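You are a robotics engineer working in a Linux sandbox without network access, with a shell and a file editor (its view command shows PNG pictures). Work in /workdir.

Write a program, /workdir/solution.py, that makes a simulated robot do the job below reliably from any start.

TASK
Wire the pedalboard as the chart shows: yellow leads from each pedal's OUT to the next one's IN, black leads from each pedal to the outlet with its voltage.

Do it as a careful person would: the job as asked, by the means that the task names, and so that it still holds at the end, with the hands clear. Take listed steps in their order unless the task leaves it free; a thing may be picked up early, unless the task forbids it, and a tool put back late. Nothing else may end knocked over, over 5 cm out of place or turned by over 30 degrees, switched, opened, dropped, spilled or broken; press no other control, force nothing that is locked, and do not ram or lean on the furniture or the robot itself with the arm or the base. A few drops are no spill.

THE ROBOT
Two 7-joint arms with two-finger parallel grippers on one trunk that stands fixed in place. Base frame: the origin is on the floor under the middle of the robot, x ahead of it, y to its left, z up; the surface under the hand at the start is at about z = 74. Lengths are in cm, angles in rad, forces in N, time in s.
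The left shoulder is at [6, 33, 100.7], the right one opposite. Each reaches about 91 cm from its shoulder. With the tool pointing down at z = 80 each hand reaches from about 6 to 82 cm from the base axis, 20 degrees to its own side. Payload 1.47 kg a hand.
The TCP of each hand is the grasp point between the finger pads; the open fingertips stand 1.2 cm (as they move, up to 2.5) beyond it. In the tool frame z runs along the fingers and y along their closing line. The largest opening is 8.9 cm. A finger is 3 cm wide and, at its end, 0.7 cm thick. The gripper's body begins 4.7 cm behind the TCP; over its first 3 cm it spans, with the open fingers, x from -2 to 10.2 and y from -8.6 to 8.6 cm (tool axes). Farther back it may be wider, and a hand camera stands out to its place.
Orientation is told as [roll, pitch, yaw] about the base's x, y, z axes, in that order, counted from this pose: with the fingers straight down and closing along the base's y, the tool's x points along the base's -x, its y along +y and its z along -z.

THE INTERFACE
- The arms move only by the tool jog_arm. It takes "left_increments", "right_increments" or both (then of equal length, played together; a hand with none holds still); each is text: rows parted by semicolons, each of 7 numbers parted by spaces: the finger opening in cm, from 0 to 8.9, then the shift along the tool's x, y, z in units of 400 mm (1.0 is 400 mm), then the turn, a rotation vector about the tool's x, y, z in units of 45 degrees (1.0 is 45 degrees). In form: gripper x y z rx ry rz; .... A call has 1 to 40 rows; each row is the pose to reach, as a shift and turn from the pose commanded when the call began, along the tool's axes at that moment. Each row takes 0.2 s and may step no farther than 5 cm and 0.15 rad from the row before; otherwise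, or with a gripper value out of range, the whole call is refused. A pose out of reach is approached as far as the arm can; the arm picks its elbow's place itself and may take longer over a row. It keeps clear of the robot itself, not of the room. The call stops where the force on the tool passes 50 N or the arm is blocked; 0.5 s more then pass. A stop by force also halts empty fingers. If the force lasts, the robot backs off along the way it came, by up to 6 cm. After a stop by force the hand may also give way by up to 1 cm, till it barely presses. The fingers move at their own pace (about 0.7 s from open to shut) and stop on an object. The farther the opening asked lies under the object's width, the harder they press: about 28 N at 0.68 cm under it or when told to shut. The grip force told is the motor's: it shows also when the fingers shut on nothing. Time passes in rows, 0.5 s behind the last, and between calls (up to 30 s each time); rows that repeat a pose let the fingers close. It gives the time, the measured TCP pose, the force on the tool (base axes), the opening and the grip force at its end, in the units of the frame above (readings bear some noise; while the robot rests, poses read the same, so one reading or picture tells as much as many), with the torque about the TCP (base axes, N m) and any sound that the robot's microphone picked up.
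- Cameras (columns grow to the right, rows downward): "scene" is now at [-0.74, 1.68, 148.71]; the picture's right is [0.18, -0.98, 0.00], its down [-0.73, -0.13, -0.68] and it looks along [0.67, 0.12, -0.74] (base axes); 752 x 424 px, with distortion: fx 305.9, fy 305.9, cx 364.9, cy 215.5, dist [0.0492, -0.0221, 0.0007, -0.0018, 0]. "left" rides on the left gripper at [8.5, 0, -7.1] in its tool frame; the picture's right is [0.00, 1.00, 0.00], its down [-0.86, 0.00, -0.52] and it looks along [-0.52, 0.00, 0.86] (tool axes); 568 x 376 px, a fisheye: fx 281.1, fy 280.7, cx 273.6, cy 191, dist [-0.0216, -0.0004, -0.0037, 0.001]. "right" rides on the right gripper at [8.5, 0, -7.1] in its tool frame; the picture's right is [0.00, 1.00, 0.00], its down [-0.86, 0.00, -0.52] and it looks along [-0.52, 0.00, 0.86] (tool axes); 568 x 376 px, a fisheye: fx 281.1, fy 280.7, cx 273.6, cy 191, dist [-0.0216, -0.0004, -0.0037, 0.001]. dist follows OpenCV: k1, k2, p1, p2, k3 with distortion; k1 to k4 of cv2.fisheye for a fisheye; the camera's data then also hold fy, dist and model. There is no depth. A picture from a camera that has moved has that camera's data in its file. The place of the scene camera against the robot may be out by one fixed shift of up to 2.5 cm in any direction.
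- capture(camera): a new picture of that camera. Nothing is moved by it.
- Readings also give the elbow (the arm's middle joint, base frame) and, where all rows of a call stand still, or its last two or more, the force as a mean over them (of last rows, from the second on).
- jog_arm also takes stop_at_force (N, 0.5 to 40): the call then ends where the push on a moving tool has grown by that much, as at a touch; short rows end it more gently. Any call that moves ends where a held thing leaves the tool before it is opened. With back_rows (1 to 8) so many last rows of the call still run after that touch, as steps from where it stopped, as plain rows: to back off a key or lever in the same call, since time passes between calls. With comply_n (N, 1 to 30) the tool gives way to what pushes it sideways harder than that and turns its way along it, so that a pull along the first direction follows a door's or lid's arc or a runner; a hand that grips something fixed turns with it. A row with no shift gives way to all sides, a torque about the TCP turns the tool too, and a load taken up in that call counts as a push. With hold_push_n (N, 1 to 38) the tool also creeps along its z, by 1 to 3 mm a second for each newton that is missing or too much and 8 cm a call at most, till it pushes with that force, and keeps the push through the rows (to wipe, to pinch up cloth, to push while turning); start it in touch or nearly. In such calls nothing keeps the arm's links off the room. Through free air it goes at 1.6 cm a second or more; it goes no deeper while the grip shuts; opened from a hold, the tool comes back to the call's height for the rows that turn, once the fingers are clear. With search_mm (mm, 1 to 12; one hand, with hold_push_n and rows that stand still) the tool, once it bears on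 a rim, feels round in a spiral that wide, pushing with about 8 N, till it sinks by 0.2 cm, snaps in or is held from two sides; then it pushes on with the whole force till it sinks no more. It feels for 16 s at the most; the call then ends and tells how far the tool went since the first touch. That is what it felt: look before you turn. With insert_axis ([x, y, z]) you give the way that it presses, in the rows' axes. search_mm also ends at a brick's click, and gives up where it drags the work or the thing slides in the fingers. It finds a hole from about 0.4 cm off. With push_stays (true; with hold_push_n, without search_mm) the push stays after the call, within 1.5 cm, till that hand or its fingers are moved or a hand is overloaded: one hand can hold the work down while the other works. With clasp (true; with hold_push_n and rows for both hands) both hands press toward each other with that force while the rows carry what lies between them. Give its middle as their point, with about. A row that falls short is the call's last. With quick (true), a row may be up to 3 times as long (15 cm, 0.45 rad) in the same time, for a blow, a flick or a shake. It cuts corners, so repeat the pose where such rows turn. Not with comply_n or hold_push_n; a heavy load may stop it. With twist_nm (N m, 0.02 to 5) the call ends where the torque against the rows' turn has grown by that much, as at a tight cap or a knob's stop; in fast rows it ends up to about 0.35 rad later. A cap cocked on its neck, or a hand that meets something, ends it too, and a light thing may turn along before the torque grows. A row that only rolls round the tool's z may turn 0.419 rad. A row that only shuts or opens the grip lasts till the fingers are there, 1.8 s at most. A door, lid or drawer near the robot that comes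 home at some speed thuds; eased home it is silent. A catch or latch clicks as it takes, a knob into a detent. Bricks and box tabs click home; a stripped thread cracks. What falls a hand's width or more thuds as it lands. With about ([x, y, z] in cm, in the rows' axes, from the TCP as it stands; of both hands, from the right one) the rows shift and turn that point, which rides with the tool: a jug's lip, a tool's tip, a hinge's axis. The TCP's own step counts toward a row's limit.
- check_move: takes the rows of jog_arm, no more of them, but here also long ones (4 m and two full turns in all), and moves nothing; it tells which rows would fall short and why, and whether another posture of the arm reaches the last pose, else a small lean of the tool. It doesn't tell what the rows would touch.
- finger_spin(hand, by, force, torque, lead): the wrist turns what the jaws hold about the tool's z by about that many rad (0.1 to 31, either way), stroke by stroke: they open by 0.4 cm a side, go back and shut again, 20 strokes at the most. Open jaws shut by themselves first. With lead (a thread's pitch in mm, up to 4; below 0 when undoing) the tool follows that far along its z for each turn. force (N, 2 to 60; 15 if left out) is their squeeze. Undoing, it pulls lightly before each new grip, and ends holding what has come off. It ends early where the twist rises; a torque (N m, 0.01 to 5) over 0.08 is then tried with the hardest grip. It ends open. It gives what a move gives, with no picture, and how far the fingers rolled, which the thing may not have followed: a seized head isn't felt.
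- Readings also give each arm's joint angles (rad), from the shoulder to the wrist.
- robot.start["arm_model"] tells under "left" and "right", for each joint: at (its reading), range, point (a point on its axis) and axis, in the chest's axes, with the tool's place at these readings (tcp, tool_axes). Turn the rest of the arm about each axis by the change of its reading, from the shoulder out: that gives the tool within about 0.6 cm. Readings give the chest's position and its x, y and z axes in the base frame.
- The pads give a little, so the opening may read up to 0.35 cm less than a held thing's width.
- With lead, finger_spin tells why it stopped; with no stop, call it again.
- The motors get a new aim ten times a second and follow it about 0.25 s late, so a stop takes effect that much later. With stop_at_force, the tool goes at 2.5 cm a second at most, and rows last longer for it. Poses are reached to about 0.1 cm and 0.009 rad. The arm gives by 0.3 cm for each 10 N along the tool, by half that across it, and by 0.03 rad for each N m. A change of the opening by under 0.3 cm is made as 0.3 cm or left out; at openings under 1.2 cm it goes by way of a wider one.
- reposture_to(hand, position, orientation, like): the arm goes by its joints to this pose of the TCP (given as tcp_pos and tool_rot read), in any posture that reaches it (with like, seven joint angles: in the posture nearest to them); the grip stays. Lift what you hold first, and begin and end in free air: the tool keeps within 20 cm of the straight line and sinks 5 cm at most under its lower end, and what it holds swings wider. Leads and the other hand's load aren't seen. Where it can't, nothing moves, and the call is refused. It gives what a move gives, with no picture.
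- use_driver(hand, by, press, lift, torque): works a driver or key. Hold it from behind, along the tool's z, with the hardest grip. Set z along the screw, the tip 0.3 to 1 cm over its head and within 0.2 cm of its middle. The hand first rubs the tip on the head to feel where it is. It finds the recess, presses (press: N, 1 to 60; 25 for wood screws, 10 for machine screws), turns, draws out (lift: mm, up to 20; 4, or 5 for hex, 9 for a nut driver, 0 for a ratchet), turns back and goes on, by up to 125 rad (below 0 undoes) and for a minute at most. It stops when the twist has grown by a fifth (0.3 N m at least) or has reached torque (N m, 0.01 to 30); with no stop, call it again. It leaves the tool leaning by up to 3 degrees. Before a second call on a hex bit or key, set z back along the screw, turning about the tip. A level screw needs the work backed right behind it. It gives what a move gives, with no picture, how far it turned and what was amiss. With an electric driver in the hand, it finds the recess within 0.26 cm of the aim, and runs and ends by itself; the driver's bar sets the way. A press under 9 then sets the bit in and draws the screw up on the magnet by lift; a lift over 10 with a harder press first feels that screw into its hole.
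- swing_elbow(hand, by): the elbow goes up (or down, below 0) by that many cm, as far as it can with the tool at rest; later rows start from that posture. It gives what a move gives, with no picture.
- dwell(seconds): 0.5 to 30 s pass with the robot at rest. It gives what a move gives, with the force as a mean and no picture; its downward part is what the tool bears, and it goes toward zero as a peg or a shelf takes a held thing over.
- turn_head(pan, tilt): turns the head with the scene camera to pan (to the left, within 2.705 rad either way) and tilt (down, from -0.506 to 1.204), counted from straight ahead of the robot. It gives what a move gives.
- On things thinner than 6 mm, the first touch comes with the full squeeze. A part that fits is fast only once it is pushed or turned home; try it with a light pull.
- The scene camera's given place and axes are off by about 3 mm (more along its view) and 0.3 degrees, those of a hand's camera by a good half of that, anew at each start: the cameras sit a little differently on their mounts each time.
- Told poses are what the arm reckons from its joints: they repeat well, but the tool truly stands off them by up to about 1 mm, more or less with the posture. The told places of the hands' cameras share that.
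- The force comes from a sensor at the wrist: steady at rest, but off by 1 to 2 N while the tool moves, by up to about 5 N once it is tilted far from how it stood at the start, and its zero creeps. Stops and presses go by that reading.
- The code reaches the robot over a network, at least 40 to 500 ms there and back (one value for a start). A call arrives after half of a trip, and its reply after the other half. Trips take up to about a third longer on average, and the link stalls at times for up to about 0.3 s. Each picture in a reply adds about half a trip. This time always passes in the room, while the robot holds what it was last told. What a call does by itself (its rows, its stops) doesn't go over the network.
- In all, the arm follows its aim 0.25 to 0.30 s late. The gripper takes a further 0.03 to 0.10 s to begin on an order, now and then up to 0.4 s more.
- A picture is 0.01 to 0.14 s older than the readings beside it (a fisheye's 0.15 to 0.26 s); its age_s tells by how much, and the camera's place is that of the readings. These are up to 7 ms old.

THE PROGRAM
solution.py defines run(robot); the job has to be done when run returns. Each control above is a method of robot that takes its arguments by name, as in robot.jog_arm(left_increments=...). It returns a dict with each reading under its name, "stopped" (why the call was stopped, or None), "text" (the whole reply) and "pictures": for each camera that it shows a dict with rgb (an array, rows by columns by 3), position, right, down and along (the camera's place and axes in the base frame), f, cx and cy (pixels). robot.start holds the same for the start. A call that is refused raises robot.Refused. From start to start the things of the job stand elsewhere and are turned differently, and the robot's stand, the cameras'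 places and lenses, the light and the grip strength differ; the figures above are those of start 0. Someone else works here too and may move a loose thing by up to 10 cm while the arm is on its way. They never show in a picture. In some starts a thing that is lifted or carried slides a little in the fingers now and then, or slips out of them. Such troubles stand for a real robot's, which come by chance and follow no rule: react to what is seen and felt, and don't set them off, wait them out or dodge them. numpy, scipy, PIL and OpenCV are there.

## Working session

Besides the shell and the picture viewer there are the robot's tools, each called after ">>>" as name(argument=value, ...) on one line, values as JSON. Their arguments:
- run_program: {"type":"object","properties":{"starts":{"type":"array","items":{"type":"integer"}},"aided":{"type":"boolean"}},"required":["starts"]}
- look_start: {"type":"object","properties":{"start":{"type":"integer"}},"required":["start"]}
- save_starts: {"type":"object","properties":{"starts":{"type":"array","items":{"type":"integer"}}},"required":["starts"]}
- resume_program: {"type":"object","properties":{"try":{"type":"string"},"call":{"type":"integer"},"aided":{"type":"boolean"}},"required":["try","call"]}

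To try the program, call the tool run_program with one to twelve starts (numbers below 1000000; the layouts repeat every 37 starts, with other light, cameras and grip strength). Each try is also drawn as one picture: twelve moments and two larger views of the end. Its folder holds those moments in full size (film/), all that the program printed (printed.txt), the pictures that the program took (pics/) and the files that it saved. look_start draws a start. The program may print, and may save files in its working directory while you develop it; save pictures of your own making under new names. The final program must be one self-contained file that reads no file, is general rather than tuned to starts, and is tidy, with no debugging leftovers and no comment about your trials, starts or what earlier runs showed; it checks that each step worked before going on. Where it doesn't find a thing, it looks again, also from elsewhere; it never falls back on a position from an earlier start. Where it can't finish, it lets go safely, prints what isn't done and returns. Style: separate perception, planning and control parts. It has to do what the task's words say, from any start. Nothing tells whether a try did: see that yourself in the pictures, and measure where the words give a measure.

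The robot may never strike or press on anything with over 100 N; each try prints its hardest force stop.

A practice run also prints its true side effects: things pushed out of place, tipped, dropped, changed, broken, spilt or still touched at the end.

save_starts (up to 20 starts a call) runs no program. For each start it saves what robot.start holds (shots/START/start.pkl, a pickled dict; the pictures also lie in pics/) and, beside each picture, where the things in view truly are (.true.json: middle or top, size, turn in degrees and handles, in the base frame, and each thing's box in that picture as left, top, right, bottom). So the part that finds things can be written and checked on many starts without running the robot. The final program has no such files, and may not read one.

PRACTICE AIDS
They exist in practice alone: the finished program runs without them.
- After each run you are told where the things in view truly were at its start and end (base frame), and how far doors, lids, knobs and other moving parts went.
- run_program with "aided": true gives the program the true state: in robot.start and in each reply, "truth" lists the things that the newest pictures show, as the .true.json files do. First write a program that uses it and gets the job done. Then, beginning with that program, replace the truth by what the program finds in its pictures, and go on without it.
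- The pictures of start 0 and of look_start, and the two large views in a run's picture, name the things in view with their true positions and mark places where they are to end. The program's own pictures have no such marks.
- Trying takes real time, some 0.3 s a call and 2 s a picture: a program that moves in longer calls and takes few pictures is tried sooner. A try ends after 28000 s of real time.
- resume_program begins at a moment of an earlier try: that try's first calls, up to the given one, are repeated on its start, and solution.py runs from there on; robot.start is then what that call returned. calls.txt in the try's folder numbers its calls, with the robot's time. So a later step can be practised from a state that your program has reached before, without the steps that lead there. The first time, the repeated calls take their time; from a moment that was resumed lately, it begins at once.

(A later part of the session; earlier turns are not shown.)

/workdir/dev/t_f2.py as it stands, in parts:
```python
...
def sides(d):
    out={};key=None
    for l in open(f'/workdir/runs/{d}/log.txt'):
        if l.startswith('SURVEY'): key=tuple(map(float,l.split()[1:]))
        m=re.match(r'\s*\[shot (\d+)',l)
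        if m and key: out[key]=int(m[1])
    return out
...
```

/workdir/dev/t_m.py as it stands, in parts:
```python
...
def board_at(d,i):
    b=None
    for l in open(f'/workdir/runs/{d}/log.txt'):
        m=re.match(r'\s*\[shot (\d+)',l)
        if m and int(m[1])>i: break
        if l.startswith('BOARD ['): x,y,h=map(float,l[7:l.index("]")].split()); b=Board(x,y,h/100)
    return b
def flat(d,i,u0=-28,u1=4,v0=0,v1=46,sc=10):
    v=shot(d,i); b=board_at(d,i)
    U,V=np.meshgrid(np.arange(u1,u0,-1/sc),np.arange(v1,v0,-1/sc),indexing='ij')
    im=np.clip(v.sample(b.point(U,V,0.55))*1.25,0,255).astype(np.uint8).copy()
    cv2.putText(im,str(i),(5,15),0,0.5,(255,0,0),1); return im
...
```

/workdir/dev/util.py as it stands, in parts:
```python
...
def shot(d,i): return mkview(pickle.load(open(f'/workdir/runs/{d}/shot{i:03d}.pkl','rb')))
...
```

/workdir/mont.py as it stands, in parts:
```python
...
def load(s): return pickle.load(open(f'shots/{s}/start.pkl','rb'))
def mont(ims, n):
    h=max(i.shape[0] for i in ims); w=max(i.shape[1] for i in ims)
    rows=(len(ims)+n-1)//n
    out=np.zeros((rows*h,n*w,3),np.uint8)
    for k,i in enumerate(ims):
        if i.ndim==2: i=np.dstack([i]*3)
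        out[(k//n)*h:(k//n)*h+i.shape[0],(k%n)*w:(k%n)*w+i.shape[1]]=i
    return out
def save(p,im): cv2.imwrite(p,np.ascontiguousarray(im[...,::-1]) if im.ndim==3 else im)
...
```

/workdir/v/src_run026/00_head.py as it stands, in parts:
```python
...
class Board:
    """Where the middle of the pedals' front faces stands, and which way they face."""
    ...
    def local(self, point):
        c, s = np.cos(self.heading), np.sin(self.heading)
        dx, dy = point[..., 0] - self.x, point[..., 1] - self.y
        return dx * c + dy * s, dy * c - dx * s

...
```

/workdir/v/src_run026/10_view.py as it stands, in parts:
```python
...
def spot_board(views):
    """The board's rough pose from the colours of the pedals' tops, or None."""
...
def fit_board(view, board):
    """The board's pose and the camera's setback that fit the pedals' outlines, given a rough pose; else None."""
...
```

View /workdir/v/a.png

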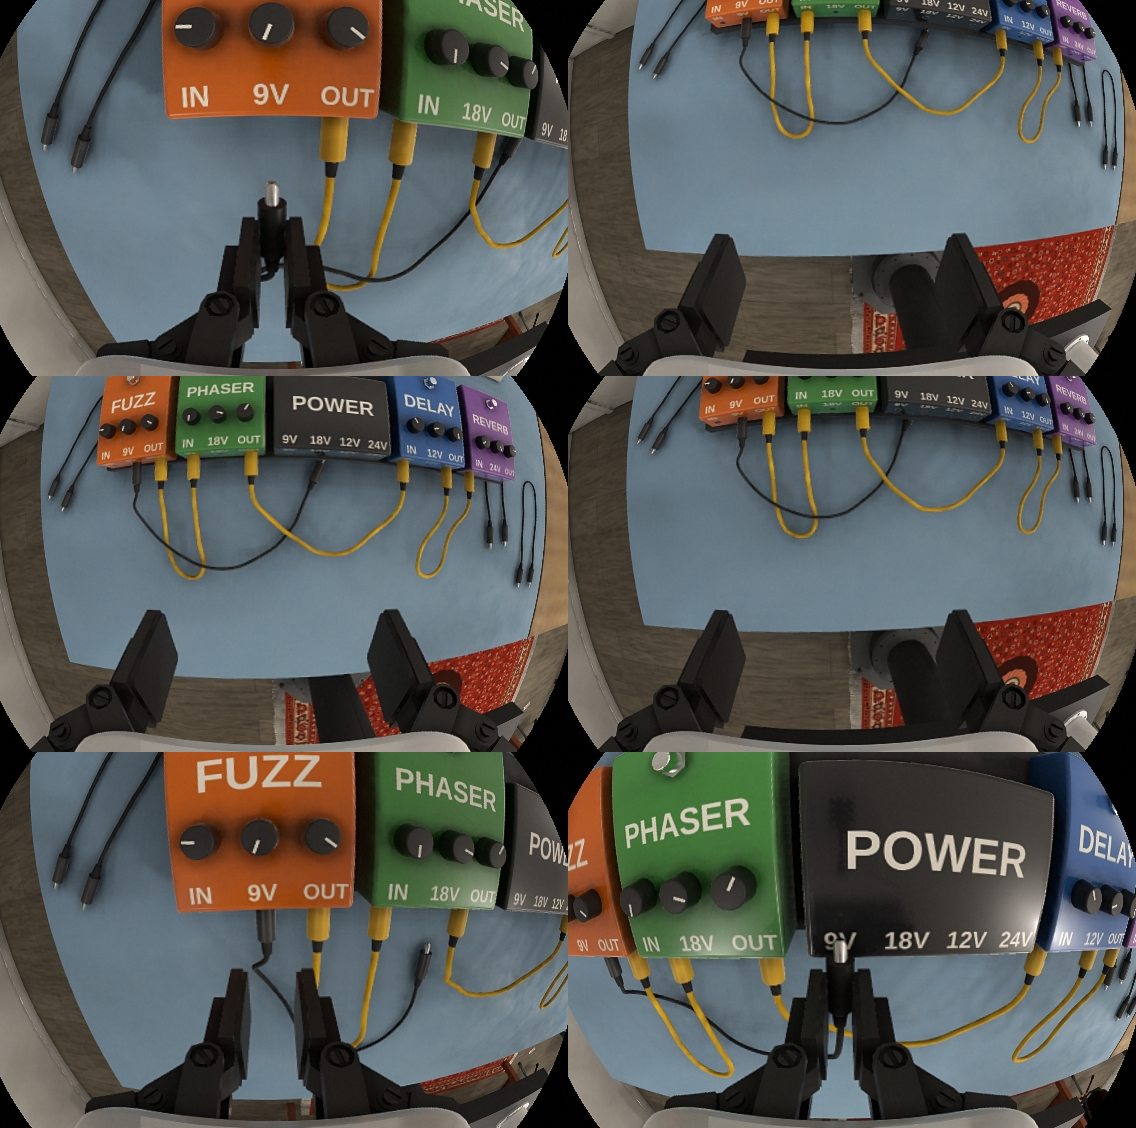

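```bash
cd /workdir && cat > dev/t_b48.py <<'E'
from dev.util import *
A=Board(72.35,13.49,-0.0289); B=Board(69.95,13.85,0.004)
for i in range(29,48):
    v=shot('026_start48',i)
    out=[]
    for g in (A,B):
        f=fit_board(v,g)
        out.append(None if not f else np.array([f[0].x,f[0].y,100*f[0].heading,f[1]]))
    print(i,np.array(B.local(v.position)),round(v.position[2]-74,1),out, spot_board([v]))
E
python -m dev.t_b48; grep -n "^2[5-6][0-9]\b" runs/026_start48/calls.txt | cut -c1-200 | head -20; ls runs/026_start48 | head -30; cat runs/026_start48/printed.txt | head
```

```text
29 [ 5.13 21.86] 18.5 [array([72.34, 13.49, -2.91,  0.14]), None] None
30 [-11.5   11.42] 35.1 [array([72.49, 13.66, -2.98,  0.26]), array([72.56, 13.52, -2.9 ,  0.44])] None
31 [-3.62  6.15] 35.0 [array([72.45, 13.63, -2.83,  0.26]), array([72.45, 13.63, -2.86,  0.25])] Board(x=np.float64(72.5), y=np.float64(13.5), heading=np.float64(0.0))
32 [-12.24   7.48] 16.6 [array([72.42, 13.54, -2.95,  0.37]), array([72.35, 13.37, -2.8 ,  0.24])] None
33 [-11.46  11.56] 35.0 [array([70.93, 14.08, -3.34,  0.28]), array([70.03, 13.97,  0.49,  0.23])] None
34 [-15.72  14.28] 16.5 [None, array([69.93, 13.79,  0.47,  0.21])] None
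35 [-11.45  11.48] 35.0 [array([69.99, 13.96,  0.35,  0.23]), array([70.  , 13.97,  0.36,  0.24])] None
36 [-1.28  7.83] 17.4 [array([69.94, 13.75, -0.64,  0.  ]), array([69.95, 13.75, -0.66,  0.  ])] None
37 [-11.46  11.49] 35.0 [array([69.97, 13.97,  0.3 ,  0.26]), array([69.97, 13.97,  0.33,  0.25])] None
38 [-1.18  5.56] 17.4 [None, array([70.16, 13.71,  0.33,  0.  ])] None
39 [-1.38  5.56] 11.6 [None, None] None
40 [ 4.47 21.76] 20.5 [array([74.51, 13.88,  0.79,  0.12]), array([69.95, 13.87,  0.44,  0.12])] None
41 [-9.96 11.61] 35.0 [array([69.97, 14.01,  0.38,  0.32]), array([69.97, 14.  ,  0.34,  0.33])] None
42 [-5.02  7.9 ] 16.6 [None, None] None
43 [-9.89 11.54] 35.0 [array([70.8 , 14.03, -2.97,  0.32]), array([69.99, 13.93,  0.29,  0.26])] None
44 [-16.76  -8.02] 17.3 [None, array([70.18, 14.02,  0.39,  0.27])] None
45 [-16.41  -8.18] 10.6 [None, None] None
46 [6.15 4.53] 18.6 [array([74.28, 13.71,  0.66, -0.  ]), array([69.9 , 13.91,  0.49,  0.23])] None
47 [-14.38  16.26] 36.5 [array([70.12, 14.07, -0.31,  0.25]), array([69.99, 13.97,  0.38,  0.25])] Board(x=np.float64(69.5), y=np.float64(14.5), heading=np.float64(0.026179938779914945))
250:250 490.0 s reposture_to
251:251 490.3 s capture
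252:252 492.9 s reposture_to
253:253 493.2 s capture
254:254 499.1 s reposture_to
255:255 500.5 s jog_arm
256:256 500.7 s capture
257:257 502.3 s jog_arm
258:258 504.3 s jog_arm
259:259 505.4 s jog_arm
260:260 508.2 s jog_arm
261:261 509.8 s jog_arm
262:262 511.1 s jog_arm
263:263 512.7 s jog_arm
264:264 516.4 s reposture_to
265:265 516.6 s capture
266:266 522.3 s reposture_to
267:267 523.9 s jog_arm
268:268 524.1 s capture
269:269 525.7 s jog_arm
calls.txt
film
film.png
log.txt
pics
printed.txt
shot000.pkl
shot001.pkl
shot002.pkl
shot003.pkl
shot004.pkl
shot005.pkl
shot006.pkl
shot007.pkl
shot008.pkl
shot009.pkl
shot010.pkl
shot011.pkl
shot012.pkl
shot013.pkl
shot014.pkl
shot015.pkl
shot016.pkl
shot017.pkl
shot018.pkl
shot019.pkl
shot020.pkl
shot021.pkl
shot022.pkl
shot023.pkl
```

```bash
cd /workdir && python dev/hl.py 026_start51 | cut -c1-260 | sed -n 1,90p; cat dev/t_mm.py dev/t_m.py
```

```text
 #0c3
== FUZZ OUT, PHASER IN
 a0 #2c9 F6(-13,20) l H0.00 g1.40:2.25 g1.40:2.22 SNAP
 a1 #6c42 M(-12,26)h1.3 2/23  l H0.00 g1.36:2.32 g1.40:2.27 SNAP
== PHASER OUT, DELAY IN
 a0 #10c74 F4(-14,-15) r H0.00 g1.40:2.28 g1.40:2.25 SNAP
 a1 #14c108 M(-14,2)h1.5 2/-1  l H0.00 g1.36:2.34 g1.40:2.38 SNAP
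== DELAY OUT, REVERB IN
 a0 #18c144 F3(-10,-2) r H0.05 STOP@150[ the force on the tool passed ] g0.39:NO
 a1 #21c156 F3(-8,-1) r H0.01 g1.40:2.46 SETDOWN [-16. -5.]
 a2 #26c178 F3(-7,-4) r H0.00 g1.36:1.96 SETDOWN [-16. -6.]
 a3 #31c200 F2(-6,-5)notwin r H0.10
 a4 #33c207 F2(-6,-5)notwin l H0.11
 a5 #35c218 F2(-6,-5)notwin r TUG(-10,-8>-18,-8)
 a6 #37c230 F3(-14,-5) r H0.00 g1.36:2.28 g1.36:2.30 SNAP
 a7 #41c262 M(-5,-11)h1.3 3/22  nograsp TUG(-12,-20>-14,-15)
 a8 #43c276 M(-1,-19)h-3.1 20/-5 M(-2,-19)h3.1 24/-8 M(-1,-19)h3.1 19/-2 M-  nograsp TUG(-8,-20>-13,-25)
 a9 #48c296 M(-6,-28)h-1.0 2/23  r H0.00 g1.40:2.30 g1.40:2.23 SNAP
== FUZZ 9V, POWER 9V
 a0 #52c329 F2(-9,38) l H0.00 g1.21:2.01 hoist THUD@339 LANDING [-19. -4.] g1.21:2.00 SNAP
 a1 #56c368 M(-17,-1)h-1.8 5/20  l H0.00 g1.17:2.21 g1.21:2.20 SNAP
== REVERB 24V, POWER 24V
 a0 #60c400 F4(-14,-36) r H0.00 g1.21:2.06 hoist THUD@410 LANDING [-19. 4.] g1.21:1.95 SNAP
 a1 #64c439 M(-19,-3)h1.7 2/11  l H0.00 g1.21:2.12 g1.21:2.14 SNAP
== PHASER 18V, POWER 18V
 a0 #68c472 F2(-4,-26)notwin nograsp TUG(-6,-25>-14,-30) STOP@486[ the held thing left the tool;]
 a1 #73c492 F2(-3,-26)notwin nograsp TUG(-6,-26>-13,-34)
 a2 #78c512 F2(-6,-32)notwin r H0.00 g1.21:2.04 SETDOWN [-15. -26.]
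 a3 #84c536 F2(-9,-27) l H0.00 g1.21:2.08 g1.21:2.08 SNAP
 a4 #91c574 M(-15,-2)h-1.8 4/21  l H0.00 g1.21:2.04 g1.21:2.02 SNAP
== DELAY 12V, POWER 12V
 a0 #95c606
 a1 #102c622
 a2 #109c638
 a3 #116c654
 a4 #123c670
 a5 #130c686
 a6 #137c702
 a7 #144c718
 a8 #151c734
 a9 #158c750
 a10 #165c766
 a11 #172c782
 a12 #179c798
 a13 #186c814
 a0 #196c844
 a1 #203c860
 a2 #210c876
 a3 #217c892
 a4 #224c908
 a5 #231c924
 a6 #238c940
 a7 #245c956
 a8 #252c972
 a9 #259c988
 a10 #266c1004
 a11 #273c1020
 a12 #280c1036
 a13 #287c1052
 a0 #297c1082
 a1 #304c1098
 a2 #311c1114
 a3 #318c1130
 a4 #325c1146
 a5 #332c1162
 a6 #339c1178
 a7 #346c1194
 a8 #353c1210
 a9 #360c1226
 a10 #367c1242
 a11 #374c1258
 a12 #381c1274
from dev.t_m import *
# specs run:shot[:side]
ims=[]
for spec in sys.argv[1:]:
    if not spec[0].isdigit() or ':' in spec: d,spec=spec.split(':'); d=d if '_' in d else d.replace('s','_start')
    i=int(spec); v=shot(d,i); b=board_at(d,i); cv=b.local(v.position)[1]
    v0,v1=(-4,50) if cv>0 else (-50,4)
    ims.append(flat(d,i,u0=-32,u1=6,v0=v0,v1=v1,sc=6.4))
save('v/a.png',mont(ims,4))
from dev.util import *
import re
def board_at(d,i):
    b=None
    for l in open(f'/workdir/runs/{d}/log.txt'):
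        m=re.match(r'\s*\[shot (\d+)',l)
        if m and int(m[1])>i: break
        if l.startswith('BOARD ['): x,y,h=map(float,l[7:l.index("]")].split()); b=Board(x,y,h/100)
    return b
def flat(d,i,u0=-28,u1=4,v0=0,v1=46,sc=10):
    v=shot(d,i); b=board_at(d,i)
    U,V=np.meshgrid(np.arange(u1,u0,-1/sc),np.arange(v1,v0,-1/sc),indexing='ij')
    im=np.clip(v.sample(b.point(U,V,0.55))*1.25,0,255).astype(np.uint8).copy()
    cv2.putText(im,str(i),(5,15),0,0.5,(255,0,0),1); return im
if __name__=='__main__':
    d=sys.argv[1]; v0,v1=map(float,sys.argv[2].split(',')); idx=[int(i) for i in sys.argv[3:]]
    save('v/a.png',mont([flat(d,i,v0=v0,v1=v1) for i in idx],3))
```

```bash
cd /workdir && python -m dev.t_mm 026s51:52 56 60 64 68 73 78 84; sed -n '/call 329/,/LANDING/p' runs/026_start51/log.txt | cut -c1-230; sed -n '/call 400\]/,/LANDING/p' runs/026_start51/log.txt | cut -c1-230
```

```text
  [shot 52 call 329]
FIRST 2 [-8.99 37.68] 2.86 twin [-8.09 41.58] cost 8.15 ('left', 'FUZZ 9V', np.float64(0.0), np.True_) [8.1, 8.2]
  330 l travel0 t563 r1386 [53.97 45.17 92.99] err [ 0.06 -0.03 -0.01] h2.85/2.86 tilt0.101 F [0.3 0.3 0. ] gap 8.89 q [ 0.1  0.2 -0.4  1.9  0.   1.1  2.6]  
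  331 l jog3 t564 r1387 [53.86 45.19 83.48] err [-0.05 -0.01 -0.02] h2.86/2.86 tilt0.099 F [ 0.1  0.2 -0.4] gap 2.81 q [ 0.1  0.3 -0.4  2.   0.1  0.9  2.6]  
  [shot 53 call 332]
HOVER (array([-0.28,  0.16,  0.  ]), np.float64(0.02), np.float32(0.98)) (np.float64(0.0), 2.4, 0.1)
  333 l jog3 t565 r1390 [53.69 45.45 78.71] err [0.04 0.04 0.04] h2.88/2.88 tilt0.103 F [-0.1  0.6 -0.2] gap 2.42 q [ 0.1  0.4 -0.3  2.1  0.1  0.8  2.6]  
  334 l jog5 t567 r1392 [53.63 45.38 76.65] err [-0.02 -0.03 -0.02] h2.87/2.88 tilt0.103 F [-0.7  0.3  1.3] gap 2.38 q [ 0.1  0.5 -0.3  2.1  0.1  0.7  2.5] stop_at_force 
  335 l jog1 t568 r1394 [53.61 45.37 76.65] err [-0.02 -0.01  0.  ] h2.87/2.87 tilt0.094 F [-0.3  0.2  0.1] gap 1.21 q [ 0.1  0.5 -0.3  2.1  0.2  0.7  2.5]  
  [shot 54 call 336]
HOLD 1.21 [2.18 0.11 2.26] [-0.17 -0.1 ]
CARRY hoist True
  337 l jog40 t577 r1439 [41.57 45.69 85.22] err [-0.01  0.06  0.09] h2.23/2.22 tilt0.094 F [ 0.1  0.1 -0.3] gap 1.21 q [ 0.1 -0.1 -0.4  2.5 -0.2  0.8  2.1] stop_at_force 
  338 l jog31 t584 r1472 [26.92 45.91 88.93] err [ 0.06 -0.05 -0.07] h-0.02/-0.02 tilt0.096 F [-0.2 -0.1 -0.6] gap 1.21 q [ 0.1 -1.1 -0.8  2.9 -0.7  1.1 -0.1] stop_at_force 
  339 l jog40 t592 r1498 [ 37.09  45.77 106.  ] err [0.04 0.05 0.07] h-0.02/-0.02 tilt0.440 F [-0.2  0.  -0.5] gap 1.21 q [ 0.3 -1.  -0.6  2.6 -0.5  1.1  0. ] stop_at_force  heard: thud, thud
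  340 l jog19 t597 r1511 [ 41.9   45.53 113.92] err [ 0.04 -0.1  -0.08] h-0.02/-0.02 tilt0.593 F [ 0.   0.2 -0.3] gap 1.21 q [ 0.4 -0.9 -0.6  2.4 -0.5  1.   0. ] stop_at_force 
LANDING [-19.  -4.]
  [shot 60 call 400]
FIRST 4 [-13.8  -36.21] 2.69 twin [-11.96 -32.69] cost 7.08 ('right', 'REVERB 24V', np.float64(0.0), np.True_) [7.1, 7.1, 7.2, 7.5]
  401 r travel0 t728 r1926 [ 47.37 -28.89  93.02] err [-0.03 -0.    0.02] h2.69/2.69 tilt0.101 F [-0.6 -0.1 -0.4] gap 8.89 q [ 0.3 -0.1 -0.2  2.2  0.   1.1 -2.6]  
  402 r jog3 t730 r1928 [ 47.4  -28.89  83.45] err [-0.   -0.   -0.05] h2.69/2.69 tilt0.098 F [-0.6 -0.2 -0.6] gap 2.81 q [ 0.3  0.1 -0.2  2.3  0.1  0.8 -2.7]  
  [shot 61 call 403]
HOVER (array([0.  , 0.08, 0.  ]), np.float64(0.02), np.float32(0.93)) (np.float64(0.0), 2.4, 0.1)
  404 r jog3 t731 r1931 [ 47.44 -28.75  78.71] err [0.01 0.02 0.04] h2.70/2.71 tilt0.101 F [-0.4 -0.6 -0.5] gap 2.42 q [ 0.3  0.2 -0.2  2.4  0.1  0.7 -2.7]  
  405 r jog5 t733 r1934 [ 47.46 -28.77  76.68] err [0.03 0.   0.01] h2.71/2.71 tilt0.101 F [-0.3 -0.2 -0.5] gap 2.42 q [ 0.2  0.3 -0.1  2.4  0.1  0.6 -2.7] stop_at_force 
  406 r jog1 t734 r1936 [ 47.45 -28.77  76.67] err [-0.01  0.   -0.01] h2.71/2.71 tilt0.101 F [-0.5 -0.2 -0.6] gap 1.21 q [ 0.2  0.3 -0.1  2.4  0.1  0.6 -2.7]  
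  [shot 62 call 407]
HOLD 1.21 [2.21 0.06 2.3 ] [-0.15 -0.15]
CARRY hoist True
  408 r jog40 t743 r1972 [ 35.8  -26.92  86.24] err [ 0.   -0.03 -0.01] h1.48/1.48 tilt0.096 F [-0.4 -0.3 -0.3] gap 1.21 q [ 0.1 -0.4  0.   2.8  0.2  0.8 -1.4] stop_at_force 
  409 r jog22 t748 r1994 [ 25.49 -24.7   88.95] err [-0.01  0.   -0.05] h-0.03/-0.03 tilt0.099 F [-0.7 -0.5 -0.6] gap 1.21 q [ 0.  -1.2  0.5  3.   0.5  1.2  0.1] stop_at_force 
  410 r jog40 t756 r2028 [ 35.47 -27.34 105.96] err [-0.01 -0.01  0.03] h-0.02/-0.03 tilt0.440 F [-0.7 -0.2 -1.3] gap 1.21 q [-0.2 -1.1  0.3  2.7  0.3  1.1 -0. ] stop_at_force  heard: thud
  411 r jog19 t761 r2042 [ 40.26 -28.62 114.02] err [ 0.03 -0.04  0.02] h-0.03/-0.03 tilt0.597 F [-0.7  0.  -1.3] gap 1.21 q [-0.3 -1.   0.3  2.5  0.3  1.  -0.1] stop_at_force 
LANDING [-19.   4.]
```

View /workdir/v/a.png

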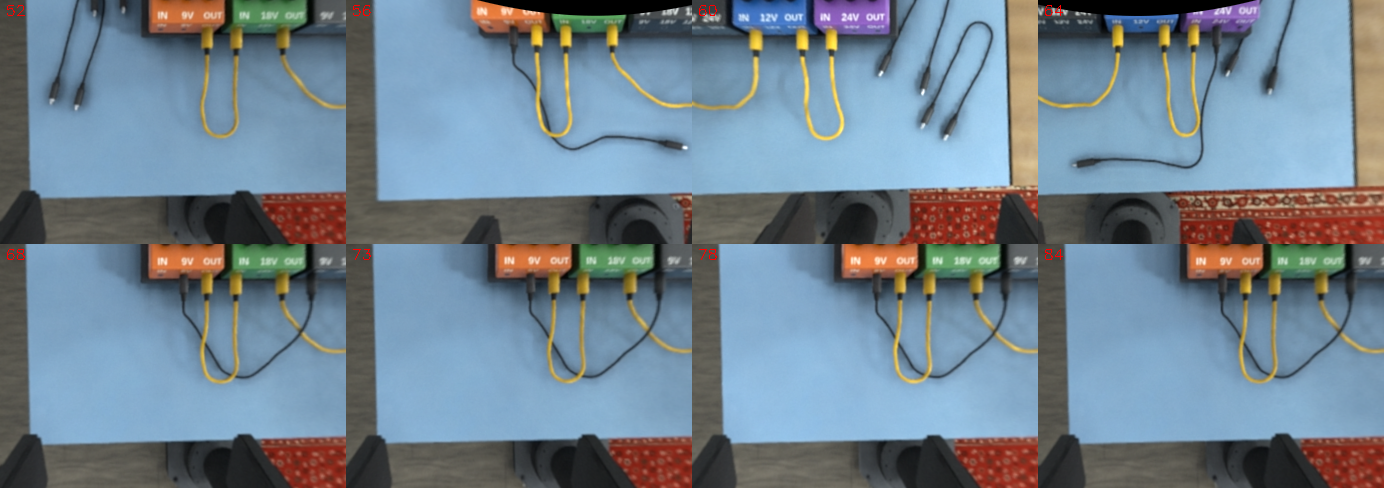

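```bash
cd /workdir && for r in runs/02[4-6]_*; do echo $r $(grep -c "CARRY hoist True" $r/log.txt) $(grep -c thud $r/log.txt); done; cat dev/t_f2.py; cat dev/hl.py
```

```text
runs/024_start1 0 0
runs/024_start24 0 0
runs/024_start26 0 0
runs/024_start7 0 0
runs/025_start10 0 0
runs/025_start11 0 0
runs/025_start12 0 0
runs/025_start14 0 0
runs/025_start15 0 0
runs/025_start2 0 0
runs/025_start3 0 0
runs/025_start4 0 0
runs/025_start5 0 0
runs/025_start6 0 0
runs/025_start8 0 0
runs/025_start9 0 0
runs/026_start42 4 0
runs/026_start48 3 0
runs/026_start49 2 0
runs/026_start51 2 2
from dev.t_first import *
def sides(d):
    out={};key=None
    for l in open(f'/workdir/runs/{d}/log.txt'):
        if l.startswith('SURVEY'): key=tuple(map(float,l.split()[1:]))
        m=re.match(r'\s*\[shot (\d+)',l)
        if m and key: out[key]=int(m[1])
    return out
if __name__=='__main__':
  ims=[]
  for d in sorted(glob.glob('runs/025_*'),key=lambda s:int(s.split('start')[1])):
    d=d[5:]; S=sides(d)
    for key,link in (((-16,29),CHART[3]),((-16,-29),CHART[4])):
        i=S[key]; J=Job(R); J.board=b=board_at(d,i)
        t=TableMap(shot(d,i),b); plugs=[p for p in J.loose_plugs(t,link.kind) if p.score>0.65]
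        J.taken={x for l in CHART[:3] for x in l.sockets}
        ch=sorted(filter(None,[J.rate_first(t,link,p,plugs) for p in plugs if p.range<48]),key=lambda c:c[0])
        print(f'{d[9:]:>2s} x{b.x:.0f}',' | '.join('(%.0f,%.0f)'%b.local(p.middle)+(f' {g.hand[0]}{g.pose.heading:.1f} x{g.crowding:.2f}'+'!'*(not g.direct) if g else ' -')+('' if tw else ' notwin')+' H'*int(hk)+f' {c:.1f}' for c,p,tw,g,hk in ch[:2]))
        c,p,tw,g,hk=ch[0]
        if not g:
            path,_=t.follow(link.kind,p.tail,p.heading+np.pi); t0=time.time()
            tugs=sorted([x for a in J.arms.values() for x in plan_tugs(t,link.kind,p,path,2.3+0.5*np.arange(len(path)),shifted_lays(t,p,path),a,J.taken)],key=lambda x:x.cost)
            print('     ',round(time.time()-t0,1),[(np.array(b.local(x.pinch.at)).round(1).tolist(),round(x.pinch.heading,1),x.pinch.tilt,np.array(b.local(x.goal.at)).round(0).tolist(),round(float(x.cost),1),bool(x.plug)) for x in tugs[:1]])
        im=flat(d,i,u0=-26,u1=12,v0=12 if key[1]>0 else -48,v1=48 if key[1]>0 else -12,sc=5); cv2.putText(im,d[9:],(140,180),0,0.6,(255,0,0),2); ims.append(im)
  save('v/a.png',mont(ims,8))
import sys,re,ast
def clean(l): return re.sub(r'np\.float\d\d\(([^)]*)\)',r'\1',l).replace('np.True_','T').replace('np.False_','F').replace('array','')
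def nums(s): return [float(x) for x in re.findall(r'-?\d+\.?\d*(?:e-?\d+)?',s)]
out=[];cur='';shot=None;first=True;link=None
for l in open(f'/workdir/runs/{sys.argv[1]}/log.txt'):
    l=clean(l.strip()); m=re.match(r'\[shot (\d+) call (\d+)',l)
    if m:
        shot=m[1]
        if first: cur+=f' #{m[1]}c{m[2]}'; first=False
        continue
    if l.startswith('LINK'):
        if l.endswith('[]'): continue
        k=l.split(')')[0]
        out.append(cur); cur=('== '+k[6:].replace("'",'')+'\n' if k!=link else '')+' a'+l.split('attempt ')[1][:2].strip(); link=k; first=True
    elif l.startswith('FIRST'): n=nums(l); cur+=f' F{int(n[0])}({n[1]:.0f},{n[2]:.0f})'+('notwin' if 'twin None' in l else '')+(' '+l.split("('")[1][0] if "('" in l else ' nograsp')
    elif l.startswith('MATES'):
        ms=ast.literal_eval(l[l.index('['):].replace('inf','99')); m=max(ms,key=lambda m:m[4],default=None)
        cur+=' M'+(f'({m[0][0]:.0f},{m[0][1]:.0f})h{m[1]} {m[3]:.0f}/{m[4]:.0f}' if m else '-'); last=''
    elif l.startswith('MATE?'):
        n=nums(l); last=f'({n[0]:.0f},{n[1]:.0f}){min(n[4],99):.0f}/{n[5]:.0f}'; continue
    elif l.startswith('SECOND'): cur+=' S-'; last='elim' if 'True' in l else 'none'
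    elif l.startswith('grasp'): cur+=' '+last; cur+=' nograsp' if 'None' in l else ' '+l.split("'")[1][0]+('' if ' T' in l else '!indirect')
    elif l.startswith('HOVER'): cur+=' H'+('none' if l.startswith('HOVER []') else 'nograsp' if l.endswith('None') else f'{nums(l)[5]:.2f}')
    elif l.startswith('HOLD'):
        n=nums(l); cur+=f' g{n[0]:.2f}:'+(f'{n[1]+n[4]:.2f}' if len(n)>4 else 'NO')
    elif l.startswith('INSERT'): cur+=' SNAP' if 'snap' in l else ' nosnap'
    elif l.startswith('TUG'): cur+=' TUG'+('None' if 'None' in l else '(%.0f,%.0f>%.0f,%.0f)'%tuple(nums(l)[:4]))
    elif l.startswith('CARRY'): cur+=' hoist'*('True' in l)
    elif l.startswith('BOARD'): cur+=' NOBOARD'*('None' in l)
    elif re.match(r'\d+ [lr] ',l):
        if 'stopped' in l and ('blocked' in l or 'left the' in l or 'passed' in l): cur+=f' STOP@{l.split()[0]}['+l.split('hand):')[-1][:30]+']'
        if 'hold_push' in l: cur+=' search'
        for w in ('pop','thud','crack'): cur+=f' {w.upper()}@{l.split()[0]}'*(w in l)
    elif not re.match('PUSH|BEAR|STEADY|ENTER|SHIFT \\[',l): cur+=' '+re.sub(r'\s+',' ',l)[:60]
out.append(cur)
if len(sys.argv)>2: out=out[int(sys.argv[2]):]
print('\n'.join(out))
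```

```bash
cd /workdir && cat dev/t_first.py | head -30; time python -m dev.t_f2
```

```text
from dev.t_m import *
from dev.hl_util import *
log=lambda *a:0
import dev.util as U; U.log=log
class R:
    start={'chest position':[0,0,100.7]}
def firsts(d):
    out=[];i=None;taken=set();seen=set()
    for l in open(f'/workdir/runs/{d}/log.txt'):
        m=re.match(r'\s*\[shot (\d+)',l)
        if m: i=int(m[1])
        if l.startswith('LINK'):
            s=ast.literal_eval(l[5:l.index(' attempt')]); e=ast.literal_eval(l[l.index('empty')+6:]); taken|=set(s)-set(e)
        if l.startswith('FIRST') and s not in seen: seen.add(s); out.append((i,s,set(taken)))
    return out
if __name__=='__main__':
  for d in sys.argv[1:]:
    print(d)
    for i,s,taken in firsts(d):
        J=Job(R); J.board=b=board_at(d,i); J.taken=taken; link=[l for l in CHART if l.sockets==s][0]
        J.taken={x for l in CHART if set(l.sockets)<=taken for x in l.sockets}
        t=TableMap(shot(d,i),b); plugs=[p for p in J.loose_plugs(t,link.kind) if p.score>0.65]
        ch=sorted(filter(None,[J.rate_first(t,link,p,plugs) for p in plugs if p.range<48]),key=lambda c:c[0])
        print(f' {i:3d} {s[0]:10s}',' | '.join('(%.0f,%.0f)'%b.local(p.middle)+(f' {g.hand[0]} h{g.pose.heading:.1f} x{g.crowding:.2f}' if g else ' -')+('' if tw else ' notwin')+' HOOK'*int(hk)+f' {c:.1f}' for c,p,tw,g,hk in ch[:4]))
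 2 x72 (-7,29) l2.8 x0.00 H 6.4 | (-5,33) l2.8 x0.00 H 6.4
 2 x72 (-9,-21) r2.9 x0.00 H 4.8 | (-10,-25) r2.9 x0.00 H 6.1
 3 x65 (-7,22) l3.0 x0.00 H 5.0 | (-7,26) l3.0 x0.00 H 5.0
 3 x65 (-13,-25) r-2.5 x0.00 H 5.6 | (-10,-29) r-2.5 x0.00 H 5.6
 4 x60 (-6,28) l3.2 x0.00 H 5.4 | (-6,24) - H 6.6
 4 x60 (-6,-29) r-2.6 x0.00 H 6.4 | (-12,-40) r-2.8 x0.00 7.8
 5 x65 (-10,26) l-3.0 x0.00 H 5.9 | (-10,30) l-3.0 x0.02 H 6.1
 5 x65 (-7,-22) - H 6.2 | (-5,-25) - H 6.3
      0.1 [([-7.4, -22.0], np.float64(-2.6), 0.0, [-11.0, -24.0], 2.0, True)]
 6 x67 (-13,30) l-3.0 x0.00 H 5.7 | (-13,26) l-3.0 x0.00 H 5.8
 6 x67 (-7,-26) r3.2 x0.00 H 5.0 | (-7,-22) r3.2 x0.00 H 5.0
 8 x65 (-7,35) l3.2 x0.00 H 6.9 | (-7,31) l3.2 x0.01 H 7.0
 8 x65 (-11,-21) r-2.5 x0.00 H 4.7 | (-9,-24) r-2.5 x0.00 H 4.7
 9 x69 (-9,17) l2.6 x0.00 H 4.0 | (-7,20) - H 5.3
 9 x69 (-15,-36) r3.1 x0.00 7.9 | (-5,-30) - H 8.0
10 x69 (-6,26) - H 7.0 | (-8,30) l-2.9 x0.03 H 7.6
      0.1 [([-6.4, 26.0], np.float64(-2.8), 0.0, [-11.0, 24.0], 1.9, True)]
10 x69 (-11,-25) r3.0 x0.00 H 4.8 | (-11,-21) r3.0 x0.11 H 6.3
11 x72 (-12,23) l-2.8 x0.00 H 4.5 | (-11,19) l-2.8 x0.00 H 4.5
11 x72 (-8,-32) r3.3 x0.00 H 6.2 | (-15,-38) r3.1 x0.00 8.2
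12 x58 (-6,26) - H 7.0 | (-7,30) l-2.8 x0.00 H 7.5
      0.1 [([-6.5, 26.2], np.float64(-2.8), 0.0, [-11.0, 24.0], 1.8, True)]
12 x58 (-11,-27) r2.6 x0.00 H 6.2 | (-8,-33) r3.2 x0.00 H 6.2
14 x62 (-9,38) l2.9 x0.00 H 8.3 | (-8,42) l2.9 x0.00 8.3
14 x62 (-12,-33) r2.7 x0.00 H 7.1 | (-4,-26) - H 7.2
15 x62 (-11,22) l2.6 x0.00 H 5.0 | (-9,26) l2.6 x0.00 H 5.0
15 x62 (-9,-24) r2.9 x0.00 H 4.6 | (-8,-20) r2.9 x0.00 H 4.6
real	1m2.205s
user	1m2.184s
sys	0m0.328s
```

View /workdir/v/a.png

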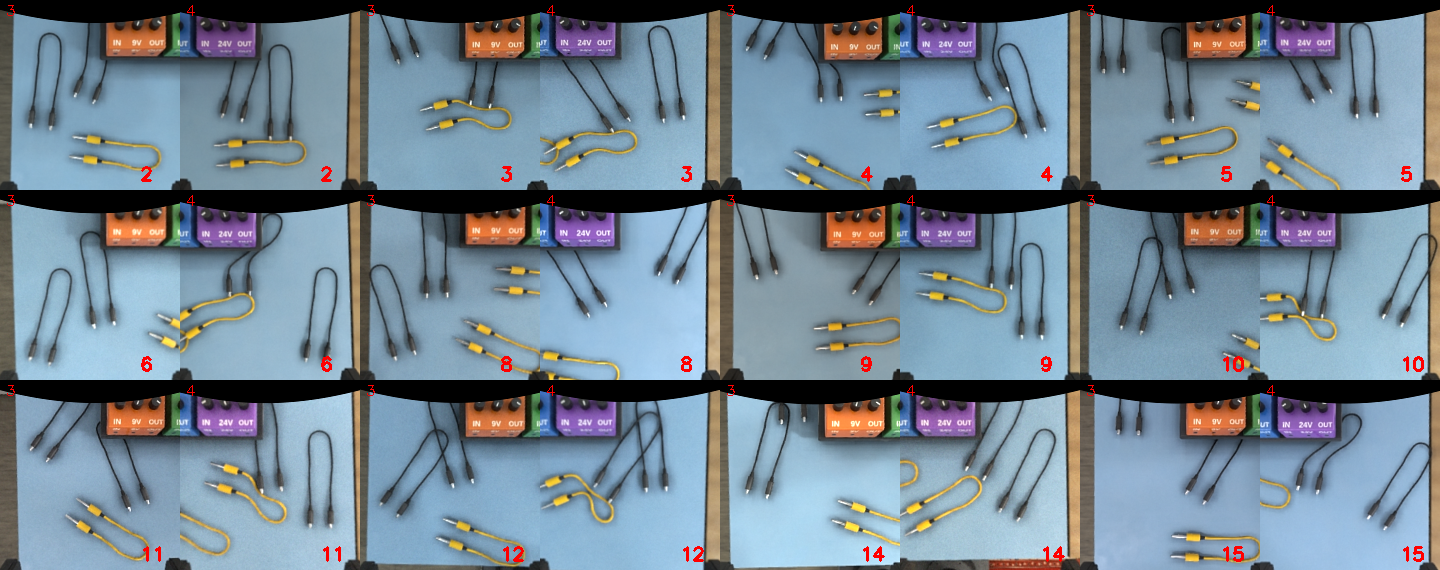

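```bash
cd /workdir && python - <<'E'
import pickle
s=pickle.load(open('shots/0/start.pkl','rb'))
m=s['arm_model']['left']
print([j['range'] for j in m['joints']] if 'joints' in m else m)
E
cat > dev/t_hook.py <<'E'
from dev.t_f2 import *
ims=[]
for d in sorted(glob.glob('runs/025_*'),key=lambda s:int(s.split('start')[1])):
    d=d[5:]; S=sides(d)
    for key in ((-16,29),(-16,-29)):
        i=S[key]; b=board_at(d,i); s=np.sign(key[1])
        im=flat(d,i,u0=-12,u1=8,v0=16 if s>0 else -38,v1=38 if s>0 else -16,sc=8)
        im=np.clip((im/255.)**0.6*255,0,255).astype(np.uint8)
        v1=38 if s>0 else -16
        cv2.circle(im,(int((v1-s*26.7)*8),int((8-1.8)*8)),8,(255,0,0),1)
        cv2.putText(im,d[9:],(140,150),0,0.6,(255,0,0),2); ims.append(im)
save('v/a.png',mont(ims,8))
E
python -m dev.t_hook
```

```text
{'at': [1.17653, -0.65834, -0.47613, 2.11743, -0.28466, 1.6256, -2.36702], 'range': [[-3.05433, 3.05433], [-2.02458, 2.05949], [-3.05433, 3.05433], [-0.05236, 3.15905], [-3.05433, 3.05433], [-1.65806, 3.10669], [-3.05433, 3.05433]], 'point': [[6.0, 33.0, 0.0], [6.0, 33.0, 0.0], [-0.88, 49.55, 23.18], [2.75, 47.07, 26.03], [28.46, 25.0, 35.29], [28.46, 25.0, 35.29], [33.88, 19.7, 25.58]], 'axis': [[0.0, 0.0, -1.0], [0.9233, 0.3841, 0.0], [0.235, -0.5649, -0.791], [0.6814, 0.6761, -0.2804], [-0.7143, 0.6978, -0.0534], [0.6988, 0.7153, 0.0001], [0.001, -0.0011, 1.0]], 'slides': [False, False, False, False, False, False, False], 'tcp': [33.87, 19.72, 10.6], 'tool_axes': [[-1.0, -0.0008, 0.001], [-0.0008, 1.0, 0.0011], [-0.001, 0.0011, -1.0]]}
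```

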